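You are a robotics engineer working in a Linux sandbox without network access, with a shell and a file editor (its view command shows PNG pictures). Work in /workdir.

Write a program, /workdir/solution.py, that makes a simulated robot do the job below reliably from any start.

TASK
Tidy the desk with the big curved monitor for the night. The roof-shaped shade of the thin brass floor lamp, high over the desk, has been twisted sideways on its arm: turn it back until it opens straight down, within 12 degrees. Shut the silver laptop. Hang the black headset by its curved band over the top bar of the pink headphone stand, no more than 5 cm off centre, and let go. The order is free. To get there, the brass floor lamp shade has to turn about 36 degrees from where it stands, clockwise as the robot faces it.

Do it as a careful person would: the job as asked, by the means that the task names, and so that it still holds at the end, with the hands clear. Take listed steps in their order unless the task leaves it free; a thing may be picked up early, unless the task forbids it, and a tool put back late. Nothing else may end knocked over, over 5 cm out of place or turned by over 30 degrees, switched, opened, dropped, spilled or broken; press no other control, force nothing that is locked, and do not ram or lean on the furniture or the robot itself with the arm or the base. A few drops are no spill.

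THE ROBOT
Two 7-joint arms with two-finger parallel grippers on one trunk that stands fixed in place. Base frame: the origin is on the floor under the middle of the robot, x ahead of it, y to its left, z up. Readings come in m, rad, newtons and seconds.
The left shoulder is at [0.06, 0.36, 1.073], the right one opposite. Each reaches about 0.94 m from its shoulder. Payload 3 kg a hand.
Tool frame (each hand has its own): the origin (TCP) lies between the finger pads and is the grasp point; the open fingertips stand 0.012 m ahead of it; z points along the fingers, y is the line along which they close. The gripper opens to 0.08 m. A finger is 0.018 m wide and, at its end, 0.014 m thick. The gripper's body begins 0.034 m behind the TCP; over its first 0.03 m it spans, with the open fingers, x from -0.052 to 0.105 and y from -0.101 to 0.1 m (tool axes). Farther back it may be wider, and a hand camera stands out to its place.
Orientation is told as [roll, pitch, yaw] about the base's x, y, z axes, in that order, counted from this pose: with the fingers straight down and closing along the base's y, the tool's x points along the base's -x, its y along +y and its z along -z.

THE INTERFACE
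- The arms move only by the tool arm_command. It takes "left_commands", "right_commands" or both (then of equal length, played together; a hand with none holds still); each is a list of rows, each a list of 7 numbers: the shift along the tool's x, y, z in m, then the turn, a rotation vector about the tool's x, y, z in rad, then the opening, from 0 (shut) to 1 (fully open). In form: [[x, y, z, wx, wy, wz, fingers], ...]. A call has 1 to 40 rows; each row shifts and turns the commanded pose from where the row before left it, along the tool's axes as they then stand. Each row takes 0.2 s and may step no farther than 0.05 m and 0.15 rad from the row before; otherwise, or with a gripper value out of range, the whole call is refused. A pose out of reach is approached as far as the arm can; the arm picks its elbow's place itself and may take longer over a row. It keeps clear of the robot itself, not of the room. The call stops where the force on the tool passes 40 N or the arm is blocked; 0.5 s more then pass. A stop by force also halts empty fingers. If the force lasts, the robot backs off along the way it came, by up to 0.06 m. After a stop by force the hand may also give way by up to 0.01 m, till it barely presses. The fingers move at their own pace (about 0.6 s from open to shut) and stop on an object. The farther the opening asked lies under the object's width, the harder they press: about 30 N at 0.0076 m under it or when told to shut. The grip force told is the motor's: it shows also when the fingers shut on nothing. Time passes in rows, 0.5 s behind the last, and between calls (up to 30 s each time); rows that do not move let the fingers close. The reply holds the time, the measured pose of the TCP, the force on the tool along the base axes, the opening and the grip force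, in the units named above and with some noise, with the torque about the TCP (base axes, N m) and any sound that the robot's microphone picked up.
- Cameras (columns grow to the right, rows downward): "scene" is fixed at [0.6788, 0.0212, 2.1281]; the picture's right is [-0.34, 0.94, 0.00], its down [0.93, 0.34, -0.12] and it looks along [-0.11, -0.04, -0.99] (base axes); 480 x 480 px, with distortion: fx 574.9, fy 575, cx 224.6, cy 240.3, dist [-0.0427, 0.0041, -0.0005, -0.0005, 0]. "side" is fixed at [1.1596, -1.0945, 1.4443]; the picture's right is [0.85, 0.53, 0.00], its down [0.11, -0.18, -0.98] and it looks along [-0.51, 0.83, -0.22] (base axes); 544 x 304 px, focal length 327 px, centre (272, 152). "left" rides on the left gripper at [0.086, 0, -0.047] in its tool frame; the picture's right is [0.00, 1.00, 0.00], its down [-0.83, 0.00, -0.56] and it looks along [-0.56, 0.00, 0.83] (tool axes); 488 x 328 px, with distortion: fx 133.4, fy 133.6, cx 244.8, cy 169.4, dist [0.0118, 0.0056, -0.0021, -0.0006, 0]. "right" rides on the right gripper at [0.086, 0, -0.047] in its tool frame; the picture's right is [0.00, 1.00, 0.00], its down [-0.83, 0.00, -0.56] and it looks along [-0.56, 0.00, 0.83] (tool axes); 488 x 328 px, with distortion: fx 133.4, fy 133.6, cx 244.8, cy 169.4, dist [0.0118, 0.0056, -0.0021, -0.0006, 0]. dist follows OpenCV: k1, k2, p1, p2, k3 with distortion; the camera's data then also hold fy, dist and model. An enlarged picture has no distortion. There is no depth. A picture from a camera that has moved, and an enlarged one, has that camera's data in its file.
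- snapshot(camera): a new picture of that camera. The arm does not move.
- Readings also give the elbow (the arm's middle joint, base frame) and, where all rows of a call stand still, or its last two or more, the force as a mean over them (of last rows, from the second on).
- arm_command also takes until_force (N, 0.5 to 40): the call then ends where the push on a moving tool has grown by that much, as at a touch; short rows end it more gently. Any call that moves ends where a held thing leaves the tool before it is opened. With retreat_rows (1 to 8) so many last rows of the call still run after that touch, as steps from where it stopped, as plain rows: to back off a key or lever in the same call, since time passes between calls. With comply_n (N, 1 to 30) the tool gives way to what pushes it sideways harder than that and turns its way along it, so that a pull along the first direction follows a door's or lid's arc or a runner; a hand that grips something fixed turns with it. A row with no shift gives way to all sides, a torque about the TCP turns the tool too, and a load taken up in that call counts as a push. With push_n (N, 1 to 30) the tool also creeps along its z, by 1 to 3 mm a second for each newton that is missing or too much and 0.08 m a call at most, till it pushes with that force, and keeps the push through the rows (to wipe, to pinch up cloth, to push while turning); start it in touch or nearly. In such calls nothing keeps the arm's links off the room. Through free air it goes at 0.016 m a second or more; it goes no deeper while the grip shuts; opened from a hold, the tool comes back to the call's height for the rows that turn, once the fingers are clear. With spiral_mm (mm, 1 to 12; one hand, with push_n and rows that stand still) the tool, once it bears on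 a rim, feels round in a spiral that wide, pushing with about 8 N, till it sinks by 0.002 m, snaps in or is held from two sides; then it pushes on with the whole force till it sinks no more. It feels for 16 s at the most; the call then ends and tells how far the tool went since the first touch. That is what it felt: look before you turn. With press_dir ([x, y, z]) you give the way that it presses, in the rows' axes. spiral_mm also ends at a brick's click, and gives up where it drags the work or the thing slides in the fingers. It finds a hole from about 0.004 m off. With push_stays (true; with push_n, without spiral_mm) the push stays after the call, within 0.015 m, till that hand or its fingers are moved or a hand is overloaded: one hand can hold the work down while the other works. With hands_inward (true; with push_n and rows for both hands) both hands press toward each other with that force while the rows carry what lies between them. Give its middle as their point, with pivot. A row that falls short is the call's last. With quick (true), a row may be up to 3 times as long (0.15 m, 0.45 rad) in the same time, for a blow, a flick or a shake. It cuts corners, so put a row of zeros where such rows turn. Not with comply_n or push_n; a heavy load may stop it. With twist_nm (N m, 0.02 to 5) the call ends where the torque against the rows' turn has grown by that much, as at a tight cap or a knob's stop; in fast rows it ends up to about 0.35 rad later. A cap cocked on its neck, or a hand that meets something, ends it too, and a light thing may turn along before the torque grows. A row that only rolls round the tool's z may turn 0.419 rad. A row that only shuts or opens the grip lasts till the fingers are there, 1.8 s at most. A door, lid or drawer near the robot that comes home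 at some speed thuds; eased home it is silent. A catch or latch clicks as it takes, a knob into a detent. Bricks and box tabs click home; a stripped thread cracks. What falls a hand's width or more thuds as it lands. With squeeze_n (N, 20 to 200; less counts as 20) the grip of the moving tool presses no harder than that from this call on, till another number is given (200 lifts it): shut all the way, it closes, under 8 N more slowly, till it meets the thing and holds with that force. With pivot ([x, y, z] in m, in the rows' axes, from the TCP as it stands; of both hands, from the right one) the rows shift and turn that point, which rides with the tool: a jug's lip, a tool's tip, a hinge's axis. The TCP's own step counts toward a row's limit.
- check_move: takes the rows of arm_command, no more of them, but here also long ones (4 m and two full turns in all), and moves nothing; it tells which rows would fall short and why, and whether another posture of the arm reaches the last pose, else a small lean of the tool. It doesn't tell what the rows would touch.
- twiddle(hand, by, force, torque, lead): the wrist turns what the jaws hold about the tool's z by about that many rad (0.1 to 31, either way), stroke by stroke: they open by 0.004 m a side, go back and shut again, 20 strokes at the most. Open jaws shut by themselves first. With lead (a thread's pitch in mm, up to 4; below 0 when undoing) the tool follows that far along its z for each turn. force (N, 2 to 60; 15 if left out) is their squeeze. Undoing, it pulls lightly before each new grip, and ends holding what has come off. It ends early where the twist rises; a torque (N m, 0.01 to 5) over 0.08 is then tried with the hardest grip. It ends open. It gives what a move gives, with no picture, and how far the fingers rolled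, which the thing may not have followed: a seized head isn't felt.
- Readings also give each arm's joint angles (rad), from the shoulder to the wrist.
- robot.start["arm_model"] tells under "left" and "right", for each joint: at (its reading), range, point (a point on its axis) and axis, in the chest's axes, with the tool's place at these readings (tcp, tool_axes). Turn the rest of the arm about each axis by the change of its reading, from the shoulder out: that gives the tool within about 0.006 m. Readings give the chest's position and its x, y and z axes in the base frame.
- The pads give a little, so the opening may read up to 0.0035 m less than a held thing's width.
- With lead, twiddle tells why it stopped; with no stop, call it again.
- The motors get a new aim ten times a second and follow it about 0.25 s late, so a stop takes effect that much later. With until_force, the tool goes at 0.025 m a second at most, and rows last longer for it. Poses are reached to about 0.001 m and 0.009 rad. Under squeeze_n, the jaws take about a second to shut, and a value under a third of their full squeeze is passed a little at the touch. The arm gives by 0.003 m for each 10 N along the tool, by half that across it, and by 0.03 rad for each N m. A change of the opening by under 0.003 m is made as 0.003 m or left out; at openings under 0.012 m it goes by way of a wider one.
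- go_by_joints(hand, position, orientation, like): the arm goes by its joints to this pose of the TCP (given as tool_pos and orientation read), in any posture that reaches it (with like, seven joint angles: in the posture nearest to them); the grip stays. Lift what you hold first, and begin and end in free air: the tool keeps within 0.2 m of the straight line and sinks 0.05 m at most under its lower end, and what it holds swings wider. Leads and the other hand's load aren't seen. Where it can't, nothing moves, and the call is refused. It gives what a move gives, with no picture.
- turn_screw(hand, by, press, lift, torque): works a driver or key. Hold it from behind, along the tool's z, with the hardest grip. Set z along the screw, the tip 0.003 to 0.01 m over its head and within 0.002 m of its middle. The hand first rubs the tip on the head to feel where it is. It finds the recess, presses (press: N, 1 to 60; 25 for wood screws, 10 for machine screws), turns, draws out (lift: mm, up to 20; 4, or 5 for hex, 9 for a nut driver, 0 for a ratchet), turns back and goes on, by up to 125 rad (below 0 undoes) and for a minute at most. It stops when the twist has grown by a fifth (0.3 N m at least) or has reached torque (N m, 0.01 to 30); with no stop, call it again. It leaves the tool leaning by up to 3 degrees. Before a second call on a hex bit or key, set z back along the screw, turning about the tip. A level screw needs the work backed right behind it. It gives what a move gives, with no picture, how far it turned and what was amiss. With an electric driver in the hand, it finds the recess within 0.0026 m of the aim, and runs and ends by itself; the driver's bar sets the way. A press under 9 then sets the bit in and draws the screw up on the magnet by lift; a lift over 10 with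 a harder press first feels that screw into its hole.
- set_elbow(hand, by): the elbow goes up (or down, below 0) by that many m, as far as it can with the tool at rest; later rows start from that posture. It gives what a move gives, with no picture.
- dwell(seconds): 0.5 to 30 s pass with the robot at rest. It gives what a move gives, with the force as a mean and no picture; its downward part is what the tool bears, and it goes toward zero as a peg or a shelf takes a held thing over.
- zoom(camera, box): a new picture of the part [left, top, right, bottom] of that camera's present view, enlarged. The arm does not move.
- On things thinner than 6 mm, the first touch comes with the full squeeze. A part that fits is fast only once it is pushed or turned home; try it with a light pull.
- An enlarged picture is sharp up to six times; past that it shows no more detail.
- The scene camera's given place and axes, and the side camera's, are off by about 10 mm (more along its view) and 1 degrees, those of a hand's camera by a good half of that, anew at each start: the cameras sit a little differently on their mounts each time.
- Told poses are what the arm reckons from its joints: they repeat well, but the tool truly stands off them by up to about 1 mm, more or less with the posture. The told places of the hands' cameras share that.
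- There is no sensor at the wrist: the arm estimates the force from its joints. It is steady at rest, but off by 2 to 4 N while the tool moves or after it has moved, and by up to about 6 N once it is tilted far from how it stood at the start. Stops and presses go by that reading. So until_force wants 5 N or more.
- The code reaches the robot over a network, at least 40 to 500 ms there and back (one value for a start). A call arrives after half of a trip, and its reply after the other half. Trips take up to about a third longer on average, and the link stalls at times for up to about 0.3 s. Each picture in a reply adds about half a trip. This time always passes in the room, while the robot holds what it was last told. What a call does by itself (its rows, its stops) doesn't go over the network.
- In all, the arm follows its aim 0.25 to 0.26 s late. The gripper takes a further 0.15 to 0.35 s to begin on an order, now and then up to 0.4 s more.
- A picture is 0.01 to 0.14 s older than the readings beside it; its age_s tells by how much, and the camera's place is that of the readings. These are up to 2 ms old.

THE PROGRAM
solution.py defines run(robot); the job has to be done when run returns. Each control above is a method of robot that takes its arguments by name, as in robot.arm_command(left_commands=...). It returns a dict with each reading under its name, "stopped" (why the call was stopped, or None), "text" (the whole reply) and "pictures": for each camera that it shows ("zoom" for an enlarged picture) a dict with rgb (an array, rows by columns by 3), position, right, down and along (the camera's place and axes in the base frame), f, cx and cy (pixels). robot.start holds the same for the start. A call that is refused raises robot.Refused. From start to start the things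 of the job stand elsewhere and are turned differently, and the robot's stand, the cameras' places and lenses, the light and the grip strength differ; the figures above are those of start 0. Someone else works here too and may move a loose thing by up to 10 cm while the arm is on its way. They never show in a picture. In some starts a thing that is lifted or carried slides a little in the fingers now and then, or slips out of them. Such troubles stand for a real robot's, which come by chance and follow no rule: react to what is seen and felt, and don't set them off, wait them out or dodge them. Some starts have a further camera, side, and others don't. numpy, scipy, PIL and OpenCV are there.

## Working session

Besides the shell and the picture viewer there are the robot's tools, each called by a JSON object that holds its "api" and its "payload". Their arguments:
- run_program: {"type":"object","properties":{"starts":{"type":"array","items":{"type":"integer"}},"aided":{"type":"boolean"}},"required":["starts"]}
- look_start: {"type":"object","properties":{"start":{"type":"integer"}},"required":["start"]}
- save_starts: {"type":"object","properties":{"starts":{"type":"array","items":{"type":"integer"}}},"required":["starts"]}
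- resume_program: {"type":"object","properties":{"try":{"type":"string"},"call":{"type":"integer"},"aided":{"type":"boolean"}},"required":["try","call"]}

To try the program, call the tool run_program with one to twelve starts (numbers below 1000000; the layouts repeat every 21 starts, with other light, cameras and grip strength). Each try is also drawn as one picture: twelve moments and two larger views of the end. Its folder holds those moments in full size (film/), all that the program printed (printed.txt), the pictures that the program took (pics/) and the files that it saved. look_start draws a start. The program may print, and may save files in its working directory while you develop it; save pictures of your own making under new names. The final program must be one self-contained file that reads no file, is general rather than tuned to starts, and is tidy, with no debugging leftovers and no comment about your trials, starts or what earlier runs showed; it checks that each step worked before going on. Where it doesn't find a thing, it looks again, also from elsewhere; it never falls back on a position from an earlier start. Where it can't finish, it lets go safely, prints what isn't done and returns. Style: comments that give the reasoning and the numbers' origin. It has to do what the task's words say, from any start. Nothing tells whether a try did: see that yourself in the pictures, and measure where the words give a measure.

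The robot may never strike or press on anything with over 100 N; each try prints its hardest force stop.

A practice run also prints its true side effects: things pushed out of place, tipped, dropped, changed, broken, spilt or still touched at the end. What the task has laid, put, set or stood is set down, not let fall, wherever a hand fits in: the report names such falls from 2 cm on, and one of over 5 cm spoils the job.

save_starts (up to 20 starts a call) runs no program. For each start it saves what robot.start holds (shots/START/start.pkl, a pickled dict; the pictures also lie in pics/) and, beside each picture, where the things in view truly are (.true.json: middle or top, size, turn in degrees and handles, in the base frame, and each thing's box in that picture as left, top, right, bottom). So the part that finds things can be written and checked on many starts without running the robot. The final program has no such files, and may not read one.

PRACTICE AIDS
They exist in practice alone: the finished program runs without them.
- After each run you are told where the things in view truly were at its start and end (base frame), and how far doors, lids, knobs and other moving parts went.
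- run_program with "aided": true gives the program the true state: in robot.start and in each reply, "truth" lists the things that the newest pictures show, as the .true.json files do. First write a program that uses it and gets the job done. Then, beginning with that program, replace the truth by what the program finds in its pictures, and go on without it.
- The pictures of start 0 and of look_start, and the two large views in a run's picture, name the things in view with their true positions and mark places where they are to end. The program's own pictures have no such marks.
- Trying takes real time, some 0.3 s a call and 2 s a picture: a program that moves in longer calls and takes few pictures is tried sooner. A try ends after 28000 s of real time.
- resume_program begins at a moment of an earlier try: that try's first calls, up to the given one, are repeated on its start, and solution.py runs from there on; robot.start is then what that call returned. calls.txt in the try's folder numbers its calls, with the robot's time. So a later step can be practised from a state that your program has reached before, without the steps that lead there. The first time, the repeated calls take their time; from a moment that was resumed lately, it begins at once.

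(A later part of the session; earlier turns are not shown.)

{"api": "run_program", "payload": {"starts": [20,21,22,23,24,25,26,27,28,29,30,31], "aided": true}}

```text
start 20: the program ran to its end; ended at 172 s after 96 calls; force stops 0; side effects: none; picture: runs/009_start20/film.png
truly, at the start (base frame, m): brass floor lamp shade middle [0.661, 0.017, 1.32], turned to -36.0 degrees (shut -40.0, open 40.0); silver laptop lid middle [0.735, -0.292, 0.844], turned to 104.1 degrees (shut 0.0, open 130.0); headset middle [0.45, -0.01, 0.813], turned 180.0 degrees; headphone stand middle [0.478, 0.17, 0.812], turned -90.0 degrees
truly, at the end (base frame, m): brass floor lamp shade middle [0.659, 0.008, 1.322], turned to -0.4 degrees (shut -40.0, open 40.0); silver laptop lid middle [0.61, -0.225, 0.739], turned to -0.0 degrees (shut 0.0, open 130.0); headset middle [0.488, 0.17, 0.828], turned -90.0 degrees; headphone stand middle [0.478, 0.17, 0.812], turned -90.0 degrees
truly, parts that move: brass floor lamp shade turns from -40 (shut) to 40 (open) degrees: -36 at the start, -36.2 to -0.4 on the way, -0.4 at the end; silver laptop lid turns from 0 (shut) to 130 (open) degrees: 104.1 at the start, -0 to 104.3 on the way, -0 at the end; brass floor lamp switch turns from -12 (shut) to 12 (open) degrees: -12 at the start, -12 to -12 on the way, -12 at the end; silver laptop power button slides from 0 (shut) to 2 (open) mm: -0 at the start, -0 to -0 on the way, -0 at the end; mist diffuser mist button slides from 0 (shut) to 2 (open) mm: -0 at the start, -0 to -0 on the way, -0 at the end; mist diffuser lid turns from 0 (shut) to 100 (open) degrees: -0 at the start, -0 to -0 on the way, -0 at the end

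start 21: the program ran to its end; ended at 149 s after 77 calls; force stops 1, the hardest at 40 N; side effects: headset tipped; headset on the floor; picture: runs/009_start21/film.png
truly, at the start (base frame, m): brass floor lamp shade middle [0.711, 0.067, 1.32], turned to -36.0 degrees (shut -40.0, open 40.0); silver laptop lid middle [0.786, -0.242, 0.844], turned to 104.1 degrees (shut 0.0, open 130.0); headset middle [0.417, 0.048, 0.813], turned -9.0 degrees; headphone stand middle [0.528, 0.22, 0.812], turned -90.0 degrees
truly, at the end (base frame, m): brass floor lamp shade middle [0.71, 0.058, 1.322], turned to 0.0 degrees (shut -40.0, open 40.0); silver laptop lid middle [0.66, -0.175, 0.739], turned to -0.0 degrees (shut 0.0, open 130.0); headset middle [0.271, 0.054, 0.056], turned -165.0 degrees; headphone stand middle [0.528, 0.22, 0.812], turned -90.0 degrees
truly, parts that move: brass floor lamp shade turns from -40 (shut) to 40 (open) degrees: -36 at the start, -36.6 to 0 on the way, 0 at the end; silver laptop lid turns from 0 (shut) to 130 (open) degrees: 104.1 at the start, -0 to 104.2 on the way, -0 at the end; brass floor lamp switch turns from -12 (shut) to 12 (open) degrees: -12 at the start, -12 to -12 on the way, -12 at the end; silver laptop power button slides from 0 (shut) to 2 (open) mm: -0 at the start, -0 to -0 on the way, -0 at the end; mist diffuser mist button slides from 0 (shut) to 2 (open) mm: -0 at the start, -0 to -0 on the way, -0 at the end; mist diffuser lid turns from 0 (shut) to 100 (open) degrees: -0 at the start, -0 to -0 on the way, -0 at the end
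Not done: the left hand was stopped: stopped in row 4 (left hand): the held thing left the tool; the commanded pose is now the measured one

start 22: the program ran to its end; ended at 178 s after 96 calls; force stops 1, the hardest at 53 N; side effects: none; picture: runs/009_start22/film.png
truly, at the start (base frame, m): brass floor lamp shade middle [0.661, 0.017, 1.32], turned to -36.0 degrees (shut -40.0, open 40.0); silver laptop lid middle [0.736, -0.292, 0.844], turned to 104.1 degrees (shut 0.0, open 130.0); headset middle [0.407, 0.027, 0.813], turned 90.0 degrees; headphone stand middle [0.478, 0.17, 0.812], turned -90.0 degrees
truly, at the end (base frame, m): brass floor lamp shade middle [0.659, 0.006, 1.322], turned to -0.2 degrees (shut -40.0, open 40.0); silver laptop lid middle [0.61, -0.225, 0.739], turned to -0.0 degrees (shut 0.0, open 130.0); headset middle [0.488, 0.17, 0.828], turned 91.0 degrees; headphone stand middle [0.478, 0.17, 0.812], turned -90.0 degrees
truly, parts that move: brass floor lamp shade turns from -40 (shut) to 40 (open) degrees: -36 at the start, -36.4 to -0.2 on the way, -0.2 at the end; silver laptop lid turns from 0 (shut) to 130 (open) degrees: 104.1 at the start, -0 to 104.2 on the way, -0 at the end; brass floor lamp switch turns from -12 (shut) to 12 (open) degrees: -12 at the start, -12 to -12 on the way, -12 at the end; silver laptop power button slides from 0 (shut) to 2 (open) mm: -0 at the start, -0 to -0 on the way, -0 at the end; mist diffuser mist button slides from 0 (shut) to 2 (open) mm: -0 at the start, -0 to -0 on the way, -0 at the end; mist diffuser lid turns from 0 (shut) to 100 (open) degrees: -0 at the start, -0 to -0 on the way, -0 at the end

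start 23: the program ran to its end; ended at 196 s after 96 calls; force stops 0; side effects: none; picture: runs/009_start23/film.png
truly, at the start (base frame, m): brass floor lamp shade middle [0.661, 0.017, 1.32], turned to -36.0 degrees (shut -40.0, open 40.0); silver laptop lid middle [0.736, -0.292, 0.844], turned to 104.1 degrees (shut 0.0, open 130.0); headset middle [0.37, -0.046, 0.813], turned 0.0 degrees; headphone stand middle [0.478, 0.17, 0.812], turned -90.0 degrees
truly, at the end (base frame, m): brass floor lamp shade middle [0.66, 0.009, 1.322], turned to -0.7 degrees (shut -40.0, open 40.0); silver laptop lid middle [0.61, -0.225, 0.739], turned to -0.0 degrees (shut 0.0, open 130.0); headset middle [0.488, 0.17, 0.828], turned 91.0 degrees; headphone stand middle [0.478, 0.17, 0.812], turned -90.0 degrees
truly, parts that move: brass floor lamp shade turns from -40 (shut) to 40 (open) degrees: -36 at the start, -36.4 to -0.7 on the way, -0.7 at the end; silver laptop lid turns from 0 (shut) to 130 (open) degrees: 104.1 at the start, -0 to 104.1 on the way, -0 at the end; brass floor lamp switch turns from -12 (shut) to 12 (open) degrees: -12 at the start, -12 to -12 on the way, -12 at the end; silver laptop power button slides from 0 (shut) to 2 (open) mm: -0 at the start, -0 to -0 on the way, -0 at the end; mist diffuser mist button slides from 0 (shut) to 2 (open) mm: -0 at the start, -0 to -0 on the way, -0 at the end; mist diffuser lid turns from 0 (shut) to 100 (open) degrees: -0 at the start, -0 to -0 on the way, -0 at the end

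start 24: the program ran to its end; ended at 185 s after 96 calls; force stops 0; side effects: none; picture: runs/009_start24/film.png
truly, at the start (base frame, m): brass floor lamp shade middle [0.611, -0.033, 1.32], turned to -36.0 degrees (shut -40.0, open 40.0); silver laptop lid middle [0.685, -0.342, 0.844], turned to 104.1 degrees (shut 0.0, open 130.0); headset middle [0.317, -0.054, 0.813], turned 175.0 degrees; headphone stand middle [0.428, 0.12, 0.812], turned -90.0 degrees; brass floor lamp switch middle [0.741, -0.04, 1.337], turned to -12.0 degrees (shut -12.0, open 12.0)
truly, at the end (base frame, m): brass floor lamp shade middle [0.61, -0.04, 1.322], turned to -0.2 degrees (shut -40.0, open 40.0); silver laptop lid middle [0.56, -0.275, 0.739], turned to -0.0 degrees (shut 0.0, open 130.0); headset middle [0.438, 0.118, 0.828], turned -89.0 degrees; headphone stand middle [0.428, 0.12, 0.812], turned -90.0 degrees
truly, parts that move: brass floor lamp shade turns from -40 (shut) to 40 (open) degrees: -36 at the start, -36 to -0.2 on the way, -0.2 at the end; silver laptop lid turns from 0 (shut) to 130 (open) degrees: 104.1 at the start, -0 to 104.3 on the way, -0 at the end; brass floor lamp switch turns from -12 (shut) to 12 (open) degrees: -12 at the start, -12 to -12 on the way, -12 at the end; silver laptop power button slides from 0 (shut) to 2 (open) mm: -0 at the start, -0 to -0 on the way, -0 at the end; mist diffuser mist button slides from 0 (shut) to 2 (open) mm: -0 at the start, -0 to -0 on the way, -0 at the end; mist diffuser lid turns from 0 (shut) to 100 (open) degrees: -0 at the start, -0 to -0 on the way, -0 at the end

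start 25: the program ran to its end; ended at 213 s after 97 calls; force stops 0; side effects: none; picture: runs/009_start25/film.png
truly, at the start (base frame, m): brass floor lamp shade middle [0.711, -0.033, 1.32], turned to -36.0 degrees (shut -40.0, open 40.0); silver laptop lid middle [0.785, -0.342, 0.844], turned to 104.1 degrees (shut 0.0, open 130.0); headset middle [0.45, -0.015, 0.813], turned -86.0 degrees; headphone stand middle [0.528, 0.12, 0.812], turned -90.0 degrees
truly, at the end (base frame, m): brass floor lamp shade middle [0.709, -0.04, 1.322], turned to -0.1 degrees (shut -40.0, open 40.0); silver laptop lid middle [0.66, -0.275, 0.739], turned to -0.0 degrees (shut 0.0, open 130.0); headset middle [0.538, 0.121, 0.828], turned -90.0 degrees; headphone stand middle [0.528, 0.12, 0.812], turned -90.0 degrees
truly, parts that move: brass floor lamp shade turns from -40 (shut) to 40 (open) degrees: -36 at the start, -36.1 to -0.1 on the way, -0.1 at the end; silver laptop lid turns from 0 (shut) to 130 (open) degrees: 104.1 at the start, -0 to 104.1 on the way, -0 at the end; brass floor lamp switch turns from -12 (shut) to 12 (open) degrees: -12 at the start, -12 to -12 on the way, -12 at the end; silver laptop power button slides from 0 (shut) to 2 (open) mm: -0 at the start, -0 to -0 on the way, -0 at the end; mist diffuser mist button slides from 0 (shut) to 2 (open) mm: -0 at the start, -0 to -0 on the way, -0 at the end; mist diffuser lid turns from 0 (shut) to 100 (open) degrees: -0 at the start, -0 to -0 on the way, -0 at the end

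start 26: the program ran to its end; ended at 170 s after 97 calls; force stops 0; side effects: none; picture: runs/009_start26/film.png
truly, at the start (base frame, m): brass floor lamp shade middle [0.711, 0.067, 1.32], turned to -36.0 degrees (shut -40.0, open 40.0); silver laptop lid middle [0.786, -0.242, 0.844], turned to 104.1 degrees (shut 0.0, open 130.0); headset middle [0.46, 0.092, 0.813], turned -94.0 degrees; headphone stand middle [0.528, 0.22, 0.812], turned -90.0 degrees
truly, at the end (base frame, m): brass floor lamp shade middle [0.71, 0.059, 1.322], turned to -0.5 degrees (shut -40.0, open 40.0); silver laptop lid middle [0.659, -0.175, 0.739], turned to -0.0 degrees (shut 0.0, open 130.0); headset middle [0.538, 0.219, 0.828], turned -90.0 degrees; headphone stand middle [0.528, 0.22, 0.812], turned -90.0 degrees
truly, parts that move: brass floor lamp shade turns from -40 (shut) to 40 (open) degrees: -36 at the start, -36.2 to -0.5 on the way, -0.5 at the end; silver laptop lid turns from 0 (shut) to 130 (open) degrees: 104.1 at the start, -0 to 104.1 on the way, -0 at the end; brass floor lamp switch turns from -12 (shut) to 12 (open) degrees: -12 at the start, -12 to -12 on the way, -12 at the end; silver laptop power button slides from 0 (shut) to 2 (open) mm: -0 at the start, -0 to -0 on the way, -0 at the end; mist diffuser mist button slides from 0 (shut) to 2 (open) mm: -0 at the start, -0 to -0 on the way, -0 at the end; mist diffuser lid turns from 0 (shut) to 100 (open) degrees: -0 at the start, -0 to -0 on the way, -0 at the end

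start 27: the program ran to its end; ended at 186 s after 97 calls; force stops 1, the hardest at 46 N; side effects: none; picture: runs/009_start27/film.png
truly, at the start (base frame, m): brass floor lamp shade middle [0.661, 0.017, 1.32], turned to -36.0 degrees (shut -40.0, open 40.0); silver laptop lid middle [0.735, -0.292, 0.844], turned to 104.1 degrees (shut 0.0, open 130.0); headset middle [0.395, 0.048, 0.813], turned 89.0 degrees; headphone stand middle [0.478, 0.17, 0.812], turned -90.0 degrees
truly, at the end (base frame, m): brass floor lamp shade middle [0.66, 0.01, 1.322], turned to -0.4 degrees (shut -40.0, open 40.0); silver laptop lid middle [0.61, -0.225, 0.739], turned to -0.0 degrees (shut 0.0, open 130.0); headset middle [0.488, 0.168, 0.828], turned 91.0 degrees; headphone stand middle [0.478, 0.17, 0.812], turned -90.0 degrees
truly, parts that move: brass floor lamp shade turns from -40 (shut) to 40 (open) degrees: -36 at the start, -36.2 to -0.4 on the way, -0.4 at the end; silver laptop lid turns from 0 (shut) to 130 (open) degrees: 104.1 at the start, -0 to 104.3 on the way, -0 at the end; brass floor lamp switch turns from -12 (shut) to 12 (open) degrees: -12 at the start, -12 to -12 on the way, -12 at the end; silver laptop power button slides from 0 (shut) to 2 (open) mm: -0 at the start, -0 to -0 on the way, -0 at the end; mist diffuser mist button slides from 0 (shut) to 2 (open) mm: -0 at the start, -0 to -0 on the way, -0 at the end; mist diffuser lid turns from 0 (shut) to 100 (open) degrees: -0 at the start, -0 to -0 on the way, -0 at the end

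start 28: the program ran to its end; ended at 208 s after 97 calls; force stops 0; side effects: none; picture: runs/009_start28/film.png
truly, at the start (base frame, m): brass floor lamp shade middle [0.611, -0.083, 1.32], turned to -36.0 degrees (shut -40.0, open 40.0); silver laptop lid middle [0.686, -0.392, 0.844], turned to 104.1 degrees (shut 0.0, open 130.0); headset middle [0.355, -0.051, 0.813], turned 84.0 degrees; headphone stand middle [0.428, 0.07, 0.812], turned -90.0 degrees
truly, at the end (base frame, m): brass floor lamp shade middle [0.61, -0.091, 1.322], turned to -0.3 degrees (shut -40.0, open 40.0); silver laptop lid middle [0.56, -0.325, 0.739], turned to -0.0 degrees (shut 0.0, open 130.0); headset middle [0.438, 0.071, 0.828], turned 90.0 degrees; headphone stand middle [0.428, 0.07, 0.812], turned -90.0 degrees
truly, parts that move: brass floor lamp shade turns from -40 (shut) to 40 (open) degrees: -36 at the start, -36.2 to -0.3 on the way, -0.3 at the end; silver laptop lid turns from 0 (shut) to 130 (open) degrees: 104.1 at the start, -0 to 104.1 on the way, -0 at the end; brass floor lamp switch turns from -12 (shut) to 12 (open) degrees: -12 at the start, -12 to -12 on the way, -12 at the end; silver laptop power button slides from 0 (shut) to 2 (open) mm: -0 at the start, -0 to -0 on the way, -0 at the end; mist diffuser mist button slides from 0 (shut) to 2 (open) mm: -0 at the start, -0 to -0 on the way, -0 at the end; mist diffuser lid turns from 0 (shut) to 100 (open) degrees: -0 at the start, -0 to -0 on the way, -0 at the end

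start 29: the program ran to its end; ended at 204 s after 96 calls; force stops 0; side effects: none; picture: runs/009_start29/film.png
truly, at the start (base frame, m): brass floor lamp shade middle [0.661, -0.083, 1.32], turned to -36.0 degrees (shut -40.0, open 40.0); silver laptop lid middle [0.736, -0.392, 0.844], turned to 104.1 degrees (shut 0.0, open 130.0); headset middle [0.359, -0.178, 0.813], turned 178.0 degrees; headphone stand middle [0.478, 0.07, 0.812], turned -90.0 degrees
truly, at the end (base frame, m): brass floor lamp shade middle [0.66, -0.091, 1.322], turned to -0.0 degrees (shut -40.0, open 40.0); silver laptop lid middle [0.61, -0.325, 0.739], turned to -0.0 degrees (shut 0.0, open 130.0); headset middle [0.488, 0.067, 0.828], turned -90.0 degrees; headphone stand middle [0.478, 0.07, 0.812], turned -90.0 degrees
truly, parts that move: brass floor lamp shade turns from -40 (shut) to 40 (open) degrees: -36 at the start, -36.1 to -0 on the way, -0 at the end; silver laptop lid turns from 0 (shut) to 130 (open) degrees: 104.1 at the start, -0 to 104.1 on the way, -0 at the end; brass floor lamp switch turns from -12 (shut) to 12 (open) degrees: -12 at the start, -12 to -12 on the way, -12 at the end; silver laptop power button slides from 0 (shut) to 2 (open) mm: -0 at the start, -0 to -0 on the way, -0 at the end; mist diffuser mist button slides from 0 (shut) to 2 (open) mm: -0 at the start, -0 to -0 on the way, -0 at the end; mist diffuser lid turns from 0 (shut) to 100 (open) degrees: -0 at the start, -0 to -0 on the way, -0 at the end

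start 30: the program ran to its end; ended at 188 s after 99 calls; force stops 0; side effects: none; picture: runs/009_start30/film.png
truly, at the start (base frame, m): brass floor lamp shade middle [0.661, -0.033, 1.32], turned to -36.0 degrees (shut -40.0, open 40.0); silver laptop lid middle [0.735, -0.342, 0.844], turned to 104.1 degrees (shut 0.0, open 130.0); headset middle [0.415, -0.001, 0.813], turned 93.0 degrees; headphone stand middle [0.478, 0.12, 0.812], turned -90.0 degrees
truly, at the end (base frame, m): brass floor lamp shade middle [0.66, -0.033, 1.322], turned to 0.8 degrees (shut -40.0, open 40.0); silver laptop lid middle [0.61, -0.275, 0.739], turned to -0.0 degrees (shut 0.0, open 130.0); headset middle [0.488, 0.119, 0.828], turned 95.0 degrees; headphone stand middle [0.478, 0.12, 0.812], turned -90.0 degrees
truly, parts that move: brass floor lamp shade turns from -40 (shut) to 40 (open) degrees: -36 at the start, -36 to 0.8 on the way, 0.8 at the end; silver laptop lid turns from 0 (shut) to 130 (open) degrees: 104.1 at the start, -0 to 104.2 on the way, -0 at the end; brass floor lamp switch turns from -12 (shut) to 12 (open) degrees: -12 at the start, -12 to -12 on the way, -12 at the end; silver laptop power button slides from 0 (shut) to 2 (open) mm: -0 at the start, -0 to -0 on the way, -0 at the end; mist diffuser mist button slides from 0 (shut) to 2 (open) mm: -0 at the start, -0 to -0 on the way, -0 at the end; mist diffuser lid turns from 0 (shut) to 100 (open) degrees: -0 at the start, -0 to -0 on the way, -0 at the end

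start 31: the program ran to its end; ended at 220 s after 96 calls; force stops 0; side effects: none; picture: runs/009_start31/film.png
truly, at the start (base frame, m): brass floor lamp shade middle [0.611, -0.033, 1.32], turned to -36.0 degrees (shut -40.0, open 40.0); silver laptop lid middle [0.685, -0.342, 0.844], turned to 104.1 degrees (shut 0.0, open 130.0); headset middle [0.312, -0.056, 0.813], turned -5.0 degrees; headphone stand middle [0.428, 0.12, 0.812], turned -90.0 degrees
truly, at the end (base frame, m): brass floor lamp shade middle [0.61, -0.042, 1.322], turned to -0.6 degrees (shut -40.0, open 40.0); silver laptop lid middle [0.56, -0.275, 0.739], turned to -0.0 degrees (shut 0.0, open 130.0); headset middle [0.438, 0.121, 0.828], turned 90.0 degrees; headphone stand middle [0.428, 0.12, 0.812], turned -90.0 degrees
truly, parts that move: brass floor lamp shade turns from -40 (shut) to 40 (open) degrees: -36 at the start, -36.2 to -0.6 on the way, -0.6 at the end; silver laptop lid turns from 0 (shut) to 130 (open) degrees: 104.1 at the start, -0 to 104.1 on the way, -0 at the end; brass floor lamp switch turns from -12 (shut) to 12 (open) degrees: -12 at the start, -12 to -12 on the way, -12 at the end; silver laptop power button slides from 0 (shut) to 2 (open) mm: -0 at the start, -0 to -0 on the way, -0 at the end; mist diffuser mist button slides from 0 (shut) to 2 (open) mm: -0 at the start, -0 to -0 on the way, -0 at the end; mist diffuser lid turns from 0 (shut) to 100 (open) degrees: -0 at the start, -0 to -0 on the way, -0 at the end
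```

```bash
cd /workdir; grep -A22 "SEARCH headset" runs/009_start21/log.txt | cut -c1-300; echo; grep -H "stopped" runs/009_start*/log.txt | grep -v "as much as" | cut -c1-330; grep -H SHORT runs/009_start*/log.txt | wc -l; sed -n '/SEARCH laptop/,$p' runs/009_start22/log.txt | cut -c1-300
```

```text
SEARCH headset [36, 37] [0.73 0.93] err [0.9, 3.6, -3.1, 0.6, 0.0, 0.3, 0.0] ('tilt', 0) 7.9s
  #38 R 1 {} t 58.6 [0.2999, -0.4199, 1.3494] [-0.0, 0.0, -0.0] F [0.2, -1.0, -0.1] gap 0.08 q [0.4, -0.9, -0.3, 2.0, -0.2, 2.0, 0.1] E [-0.11, -0.46, 1.33]  
  #39 L 8 {} t 60.8 [0.4029, 0.0523, 1.1163] [0.0, 10.0, 0.0] F [-1.1, -0.1, -0.6] gap 0.0797 q [0.6, -0.2, 0.1, 2.2, 0.1, 1.3, 0.6] E [0.07, 0.35, 1.4]  
  #41 L 9 {} t 63.2 [0.3994, 0.1055, 1.1112] [-0.0, 2.0, -70.0] F [0.8, -2.2, -1.1] gap 0.0797 q [0.7, -0.4, -0.1, 2.4, -0.0, 1.2, -0.5] E [0.03, 0.39, 1.4]  
FIT headset [40, 42] [0.98 0.9 ] err [1.8, 0.5, -0.6, -0.1, 0.2, -0.1, 0.0] ('tilt', 0) moved [0.3, -3.0, 2.5, -0.7, 0.1, -0.4, 0.0] mounts [7.5, 10.2, -0.4, 10.8, -6.0, 2.7, 0.0, 0.0, 0.0, 0.0, 0.0, 0.0]
  #43 L 4 {} t 64.8 [0.415, 0.0205, 0.9808] [-0.0, 1.0, -99.0] F [-0.7, 0.7, -0.1] gap 0.0477 q [0.8, -0.0, -0.1, 2.4, -0.0, 0.8, -1.0] E [0.11, 0.31, 1.39]  
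FIT headset [44] [0.81] err [0.6, -1.9, -0.6, 0.3, 0.1, -0.1, 0.0] ('tilt', 0) moved [-0.9, -2.4, -0.0, 0.4, -0.0, -0.0, 0.0]
  #45 L 5 {} t 66.5 [0.4134, 0.0173, 0.8902] [1.0, 0.0, -99.0] F [-1.1, -0.4, 0.4] gap 0.0477 q [0.8, 0.1, -0.0, 2.4, 0.0, 0.6, -1.0] E [0.15, 0.27, 1.38]  
FIT headset [46] [0.83] err [-0.3, -2.0, -0.8, 0.3, 0.3, -0.0, 0.0] ('tilt', 0) moved [-1.0, 0.1, -0.1, -0.1, 0.2, 0.1, 0.0]
  #47 L 1 {} t 68.5 [0.4133, 0.0175, 0.8906] [1.0, 0.0, -99.0] F [0.1, -0.1, -0.3] gap 0.0158 q [0.8, 0.1, -0.0, 2.4, 0.0, 0.6, -1.0] E [0.15, 0.27, 1.38]  
    truth headset [0.418, 0.048, 0.813] -> [0.399, 0.048, 0.811] -8.0 11
  #48 L 4 {} t 69.8 [0.4132, 0.0175, 0.9226] [1.0, 0.0, -99.0] F [-0.4, 1.4, -1.2] gap 0.0 q [0.8, 0.1, -0.0, 2.4, -0.0, 0.6, -1.0] E [0.13, 0.29, 1.38] stopped in row 4 (left hand): the held thing left the tool; the commanded pose is now the  
PRINT Not done: the left hand was stopped: stopped in row 4 (left hand): the held thing left the tool; the commanded pose is now the measured one
    truth headset [0.399, 0.048, 0.811] -> [0.25, 0.078, 0.08] -174.0 98
  #49 R 1 {} t 70.5 [0.2999, -0.4199, 1.3495] [-0.0, 0.0, -0.0] F [0.0, -0.1, 0.4] gap 0.08 q [0.4, -0.9, -0.3, 2.0, -0.2, 2.0, 0.1] E [-0.11, -0.46, 1.33]  ['heard: thud']
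    truth headset [0.25, 0.078, 0.08] -> [0.265, 0.07, 0.056] -166.0 125
  #50 L 13 {} t 73.8 [0.2995, 0.2205, 1.35] [0.0, -0.0, 0.0] F [0.8, -0.6, -1.9] gap 0.0 q [0.4, -0.7, 0.1, 2.0, 0.0, 1.9, 0.5] E [-0.08, 0.42, 1.36]  
SEARCH laptop [51, 52] [0.81 0.98] err [3.8, 2.8, -6.3, 0.0, 0.0, 0.5, -0.2]  71.2s
    truth headset [0.265, 0.07, 0.056] -> [0.267, 0.066, 0.056] -167.0 125
  #53 L 1 {} t 102.3 [0.2999, 0.2204, 1.3499] [0.0, 0.0, 0.0] F [-0.5, -0.8, -1.6] gap 0.0 q [0.4, -0.7, 0.1, 2.0, 0.0, 1.9, 0.5] E [-0.08, 0.42, 1.36]  
    truth headset [0.267, 0.066, 0.056] -> [0.271, 0.054, 0.057] -166.0 125
  #54 R 13 {} t 105.6 [0.6565, -0.0894, 1.2172] [0.0, -4.0, -60.0] F [0.7, -0.2, 0.0] gap 0.08 q [0.4, 0.3, 0.1, 1.3, -0.1, 1.6, 1.5] E [0.22, -0.28, 1.34]  
    SHORT 0.0035 0.007

runs/009_start21/log.txt:  #48 L 4 {} t 69.8 [0.4132, 0.0175, 0.9226] [1.0, 0.0, -99.0] F [-0.4, 1.4, -1.2] gap 0.0 q [0.8, 0.1, -0.0, 2.4, -0.0, 0.6, -1.0] E [0.13, 0.29, 1.38] stopped in row 4 (left hand): the held thing left the tool; the commanded pose is now the  
runs/009_start21/log.txt:PRINT Not done: the left hand was stopped: stopped in row 4 (left hand): the held thing left the tool; the commanded pose is now the measured one
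runs/009_start21/log.txt:  #70 R 6 {'push_n': 27} t 138.8 [0.5897, -0.1379, 0.754] [0.0, -0.0, 62.0] F [-0.7, -1.7, 0.6] gap 0.0099 q [0.7, 0.7, -0.3, 2.1, 0.4, 0.5, -1.0] E [0.27, -0.21, 1.27] stopped in row 5 (right hand): the force on the tool passed its limit at 40 N (the reading ['heard: thud']
runs/009_start22/log.txt:  #89 R 6 {'push_n': 27} t 167.6 [0.5432, -0.1871, 0.7542] [0.0, -0.0, 62.0] F [-0.5, -0.7, -0.8] gap 0.0 q [0.9, 0.6, -0.5, 2.3, 0.7, 0.4, -1.2] E [0.24, -0.19, 1.29] stopped in row 6 (right hand): the force on the tool passed its limit at 53 N (the reading ['heard: thud']
runs/009_start27/log.txt:  #90 R 6 {'push_n': 27} t 175.3 [0.5423, -0.1891, 0.7538] [0.0, -0.0, 62.0] F [0.3, 0.2, 0.2] gap 0.0098 q [0.9, 0.6, -0.5, 2.3, 0.7, 0.4, -1.3] E [0.24, -0.19, 1.29] stopped in row 5 (right hand): the force on the tool passed its limit at 46 N (the reading 
38
SEARCH laptop [70, 71] [0.85 0.99] err [2.2, 2.5, -4.5, 0.0, 0.0, 0.3, -0.2]  87.0s
  #72 L 1 {} t 130.1 [0.2997, 0.2193, 1.3503] [0.0, 0.0, 0.0] F [1.8, -0.7, 0.7] gap 0.0637 q [0.3, -0.7, 0.1, 2.0, 0.1, 1.9, 0.4] E [-0.09, 0.4, 1.36]  
  #73 R 11 {} t 132.9 [0.6057, -0.1396, 1.2176] [0.0, -4.0, -60.0] F [-0.2, -0.9, -1.2] gap 0.0799 q [0.4, 0.1, -0.0, 1.6, -0.1, 1.5, 1.5] E [0.16, -0.32, 1.38]  
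  #75 R 6 {} t 134.9 [0.4302, -0.1719, 1.1454] [0.0, -24.0, -19.0] F [2.2, -0.8, -0.6] gap 0.0799 q [0.5, -0.6, 0.0, 2.5, -0.4, 1.0, 1.1] E [-0.04, -0.41, 1.38]  
  #77 R 6 {} t 137.1 [0.5335, -0.3253, 1.1894] [0.0, -8.0, 25.0] F [-0.2, 0.5, -1.3] gap 0.0799 q [0.7, -0.4, -0.6, 2.2, -0.2, 1.2, -0.2] E [0.04, -0.44, 1.39]  
FIT laptop [74, 76, 78] [0.73 0.77 0.79] err [1.9, -1.1, 1.5, 0.0, 0.0, -0.1, -0.3]  moved [-0.3, -3.6, 6.0, 0.0, 0.0, -0.4, -0.1] mounts [-2.9, 6.7, 2.4, 7.0, 6.0, -3.6, 0.5, 4.1, 1.3, 0.6, 0.2, -3.1]
  #79 R 9 {} t 139.8 [0.7682, -0.3105, 0.9888] [-0.0, 0.0, 62.0] F [-1.0, -0.1, 1.5] gap 0.04 q [0.5, 0.7, -0.6, 1.4, 0.4, 1.2, -1.2] E [0.3, -0.28, 1.28]  
  #80 R 4 {'until_force': 12} t 142.3 [0.7575, -0.3043, 0.942] [6.0, -0.0, 62.0] F [-0.2, -0.2, -0.5] gap 0.04 q [0.5, 0.7, -0.5, 1.4, 0.4, 1.2, -1.2] E [0.31, -0.28, 1.26]  
  #81 R 1 {} t 143.6 [0.7565, -0.3038, 0.942] [6.0, -0.0, 62.0] F [-2.5, 0.3, 1.8] gap 0.0071 q [0.5, 0.7, -0.5, 1.4, 0.4, 1.2, -1.2] E [0.31, -0.28, 1.26]  
  #82 R 3 {'push_n': 20} t 144.8 [0.7569, -0.304, 0.9419] [6.0, -0.0, 62.0] F [-4.8, -0.3, 20.0] gap 0.0071 q [0.5, 0.7, -0.5, 1.4, 0.4, 1.2, -1.2] E [0.31, -0.28, 1.26]  
  #83 R 40 {'push_n': 20} t 153.4 [0.6276, -0.2347, 0.926] [-28.0, -0.0, 62.0] F [-7.7, -4.4, 23.4] gap 0.0052 q [1.3, 0.4, -1.0, 2.3, -0.0, 0.2, -0.7] E [0.17, -0.22, 1.35]  
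  #84 R 12 {'push_n': 20} t 156.4 [0.5939, -0.2166, 0.9016] [-39.0, 0.0, 62.0] F [-11.5, -3.2, 21.1] gap 0.005 q [1.6, 0.6, -1.2, 2.5, -0.0, 0.0, -0.5] E [0.14, -0.15, 1.31]  
  #85 R 1 {} t 158.9 [0.5941, -0.2167, 0.9016] [-39.0, 0.0, 62.0] F [0.7, -2.7, -1.9] gap 0.0321 q [1.6, 0.6, -1.2, 2.5, -0.0, 0.0, -0.5] E [0.14, -0.15, 1.31]  
  #86 R 2 {} t 159.9 [0.5757, -0.2065, 0.9323] [-37.0, -0.0, 62.0] F [0.6, -2.6, -4.3] gap 0.0321 q [1.8, 0.6, -1.3, 2.5, -0.0, 0.1, -0.5] E [0.11, -0.16, 1.33]  
    SHORT 0.0081 0.012
  #87 R 7 {} t 161.9 [0.6226, -0.2321, 0.9249] [0.0, 0.0, 62.0] F [0.2, -0.4, 1.1] gap 0.0 q [1.0, 0.4, -0.8, 2.1, 0.4, 0.8, -1.1] E [0.21, -0.25, 1.34]  
  #88 R 17 {} t 166.0 [0.5432, -0.1873, 0.7706] [0.0, -0.0, 62.0] F [-2.8, 3.2, 6.1] gap 0.0 q [0.9, 0.6, -0.5, 2.3, 0.7, 0.4, -1.2] E [0.23, -0.2, 1.3]  
  #89 R 6 {'push_n': 27} t 167.6 [0.5432, -0.1871, 0.7542] [0.0, -0.0, 62.0] F [-0.5, -0.7, -0.8] gap 0.0 q [0.9, 0.6, -0.5, 2.3, 0.7, 0.4, -1.2] E [0.24, -0.19, 1.29] stopped in row 6 (right hand): the force on the tool passed its limit at 53 N (the reading ['heard: thud']
  #90 R 6 {'push_n': 27} t 169.5 [0.5434, -0.1872, 0.754] [-0.0, -0.0, 62.0] F [-9.1, -3.3, 25.7] gap 0.0001 q [0.9, 0.6, -0.5, 2.3, 0.7, 0.4, -1.2] E [0.24, -0.19, 1.29]  
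  #91 R 4 {} t 170.9 [0.5428, -0.1878, 0.8636] [0.0, -0.0, 62.0] F [0.3, -0.1, -1.4] gap 0.0 q [1.1, 0.3, -0.7, 2.3, 0.4, 0.6, -1.0] E [0.18, -0.24, 1.35]  
    SHORT 0.0104 0.003
  #92 R 6 {} t 172.7 [0.5175, -0.3021, 1.0615] [0.0, -6.0, 40.0] F [0.9, -0.4, -1.1] gap 0.0799 q [1.0, -0.4, -0.8, 2.4, -0.3, 0.9, -0.3] E [0.06, -0.46, 1.38]  
  #94 R 8 {} t 175.1 [0.47, -0.1738, 1.0498] [-1.0, -11.0, -20.0] F [1.2, -0.9, -1.0] gap 0.0799 q [0.8, -0.3, -0.4, 2.5, -0.4, 0.9, 1.1] E [0.06, -0.4, 1.4]  
  #96 R 11 {} t 178.1 [0.3008, -0.4226, 1.3485] [1.0, -0.0, 0.0] F [0.9, 0.9, -1.6] gap 0.0799 q [0.7, -1.0, -0.4, 2.0, -0.4, 2.0, 0.4] E [-0.08, -0.53, 1.31]  
    SHORT 0.0031 0.012
```

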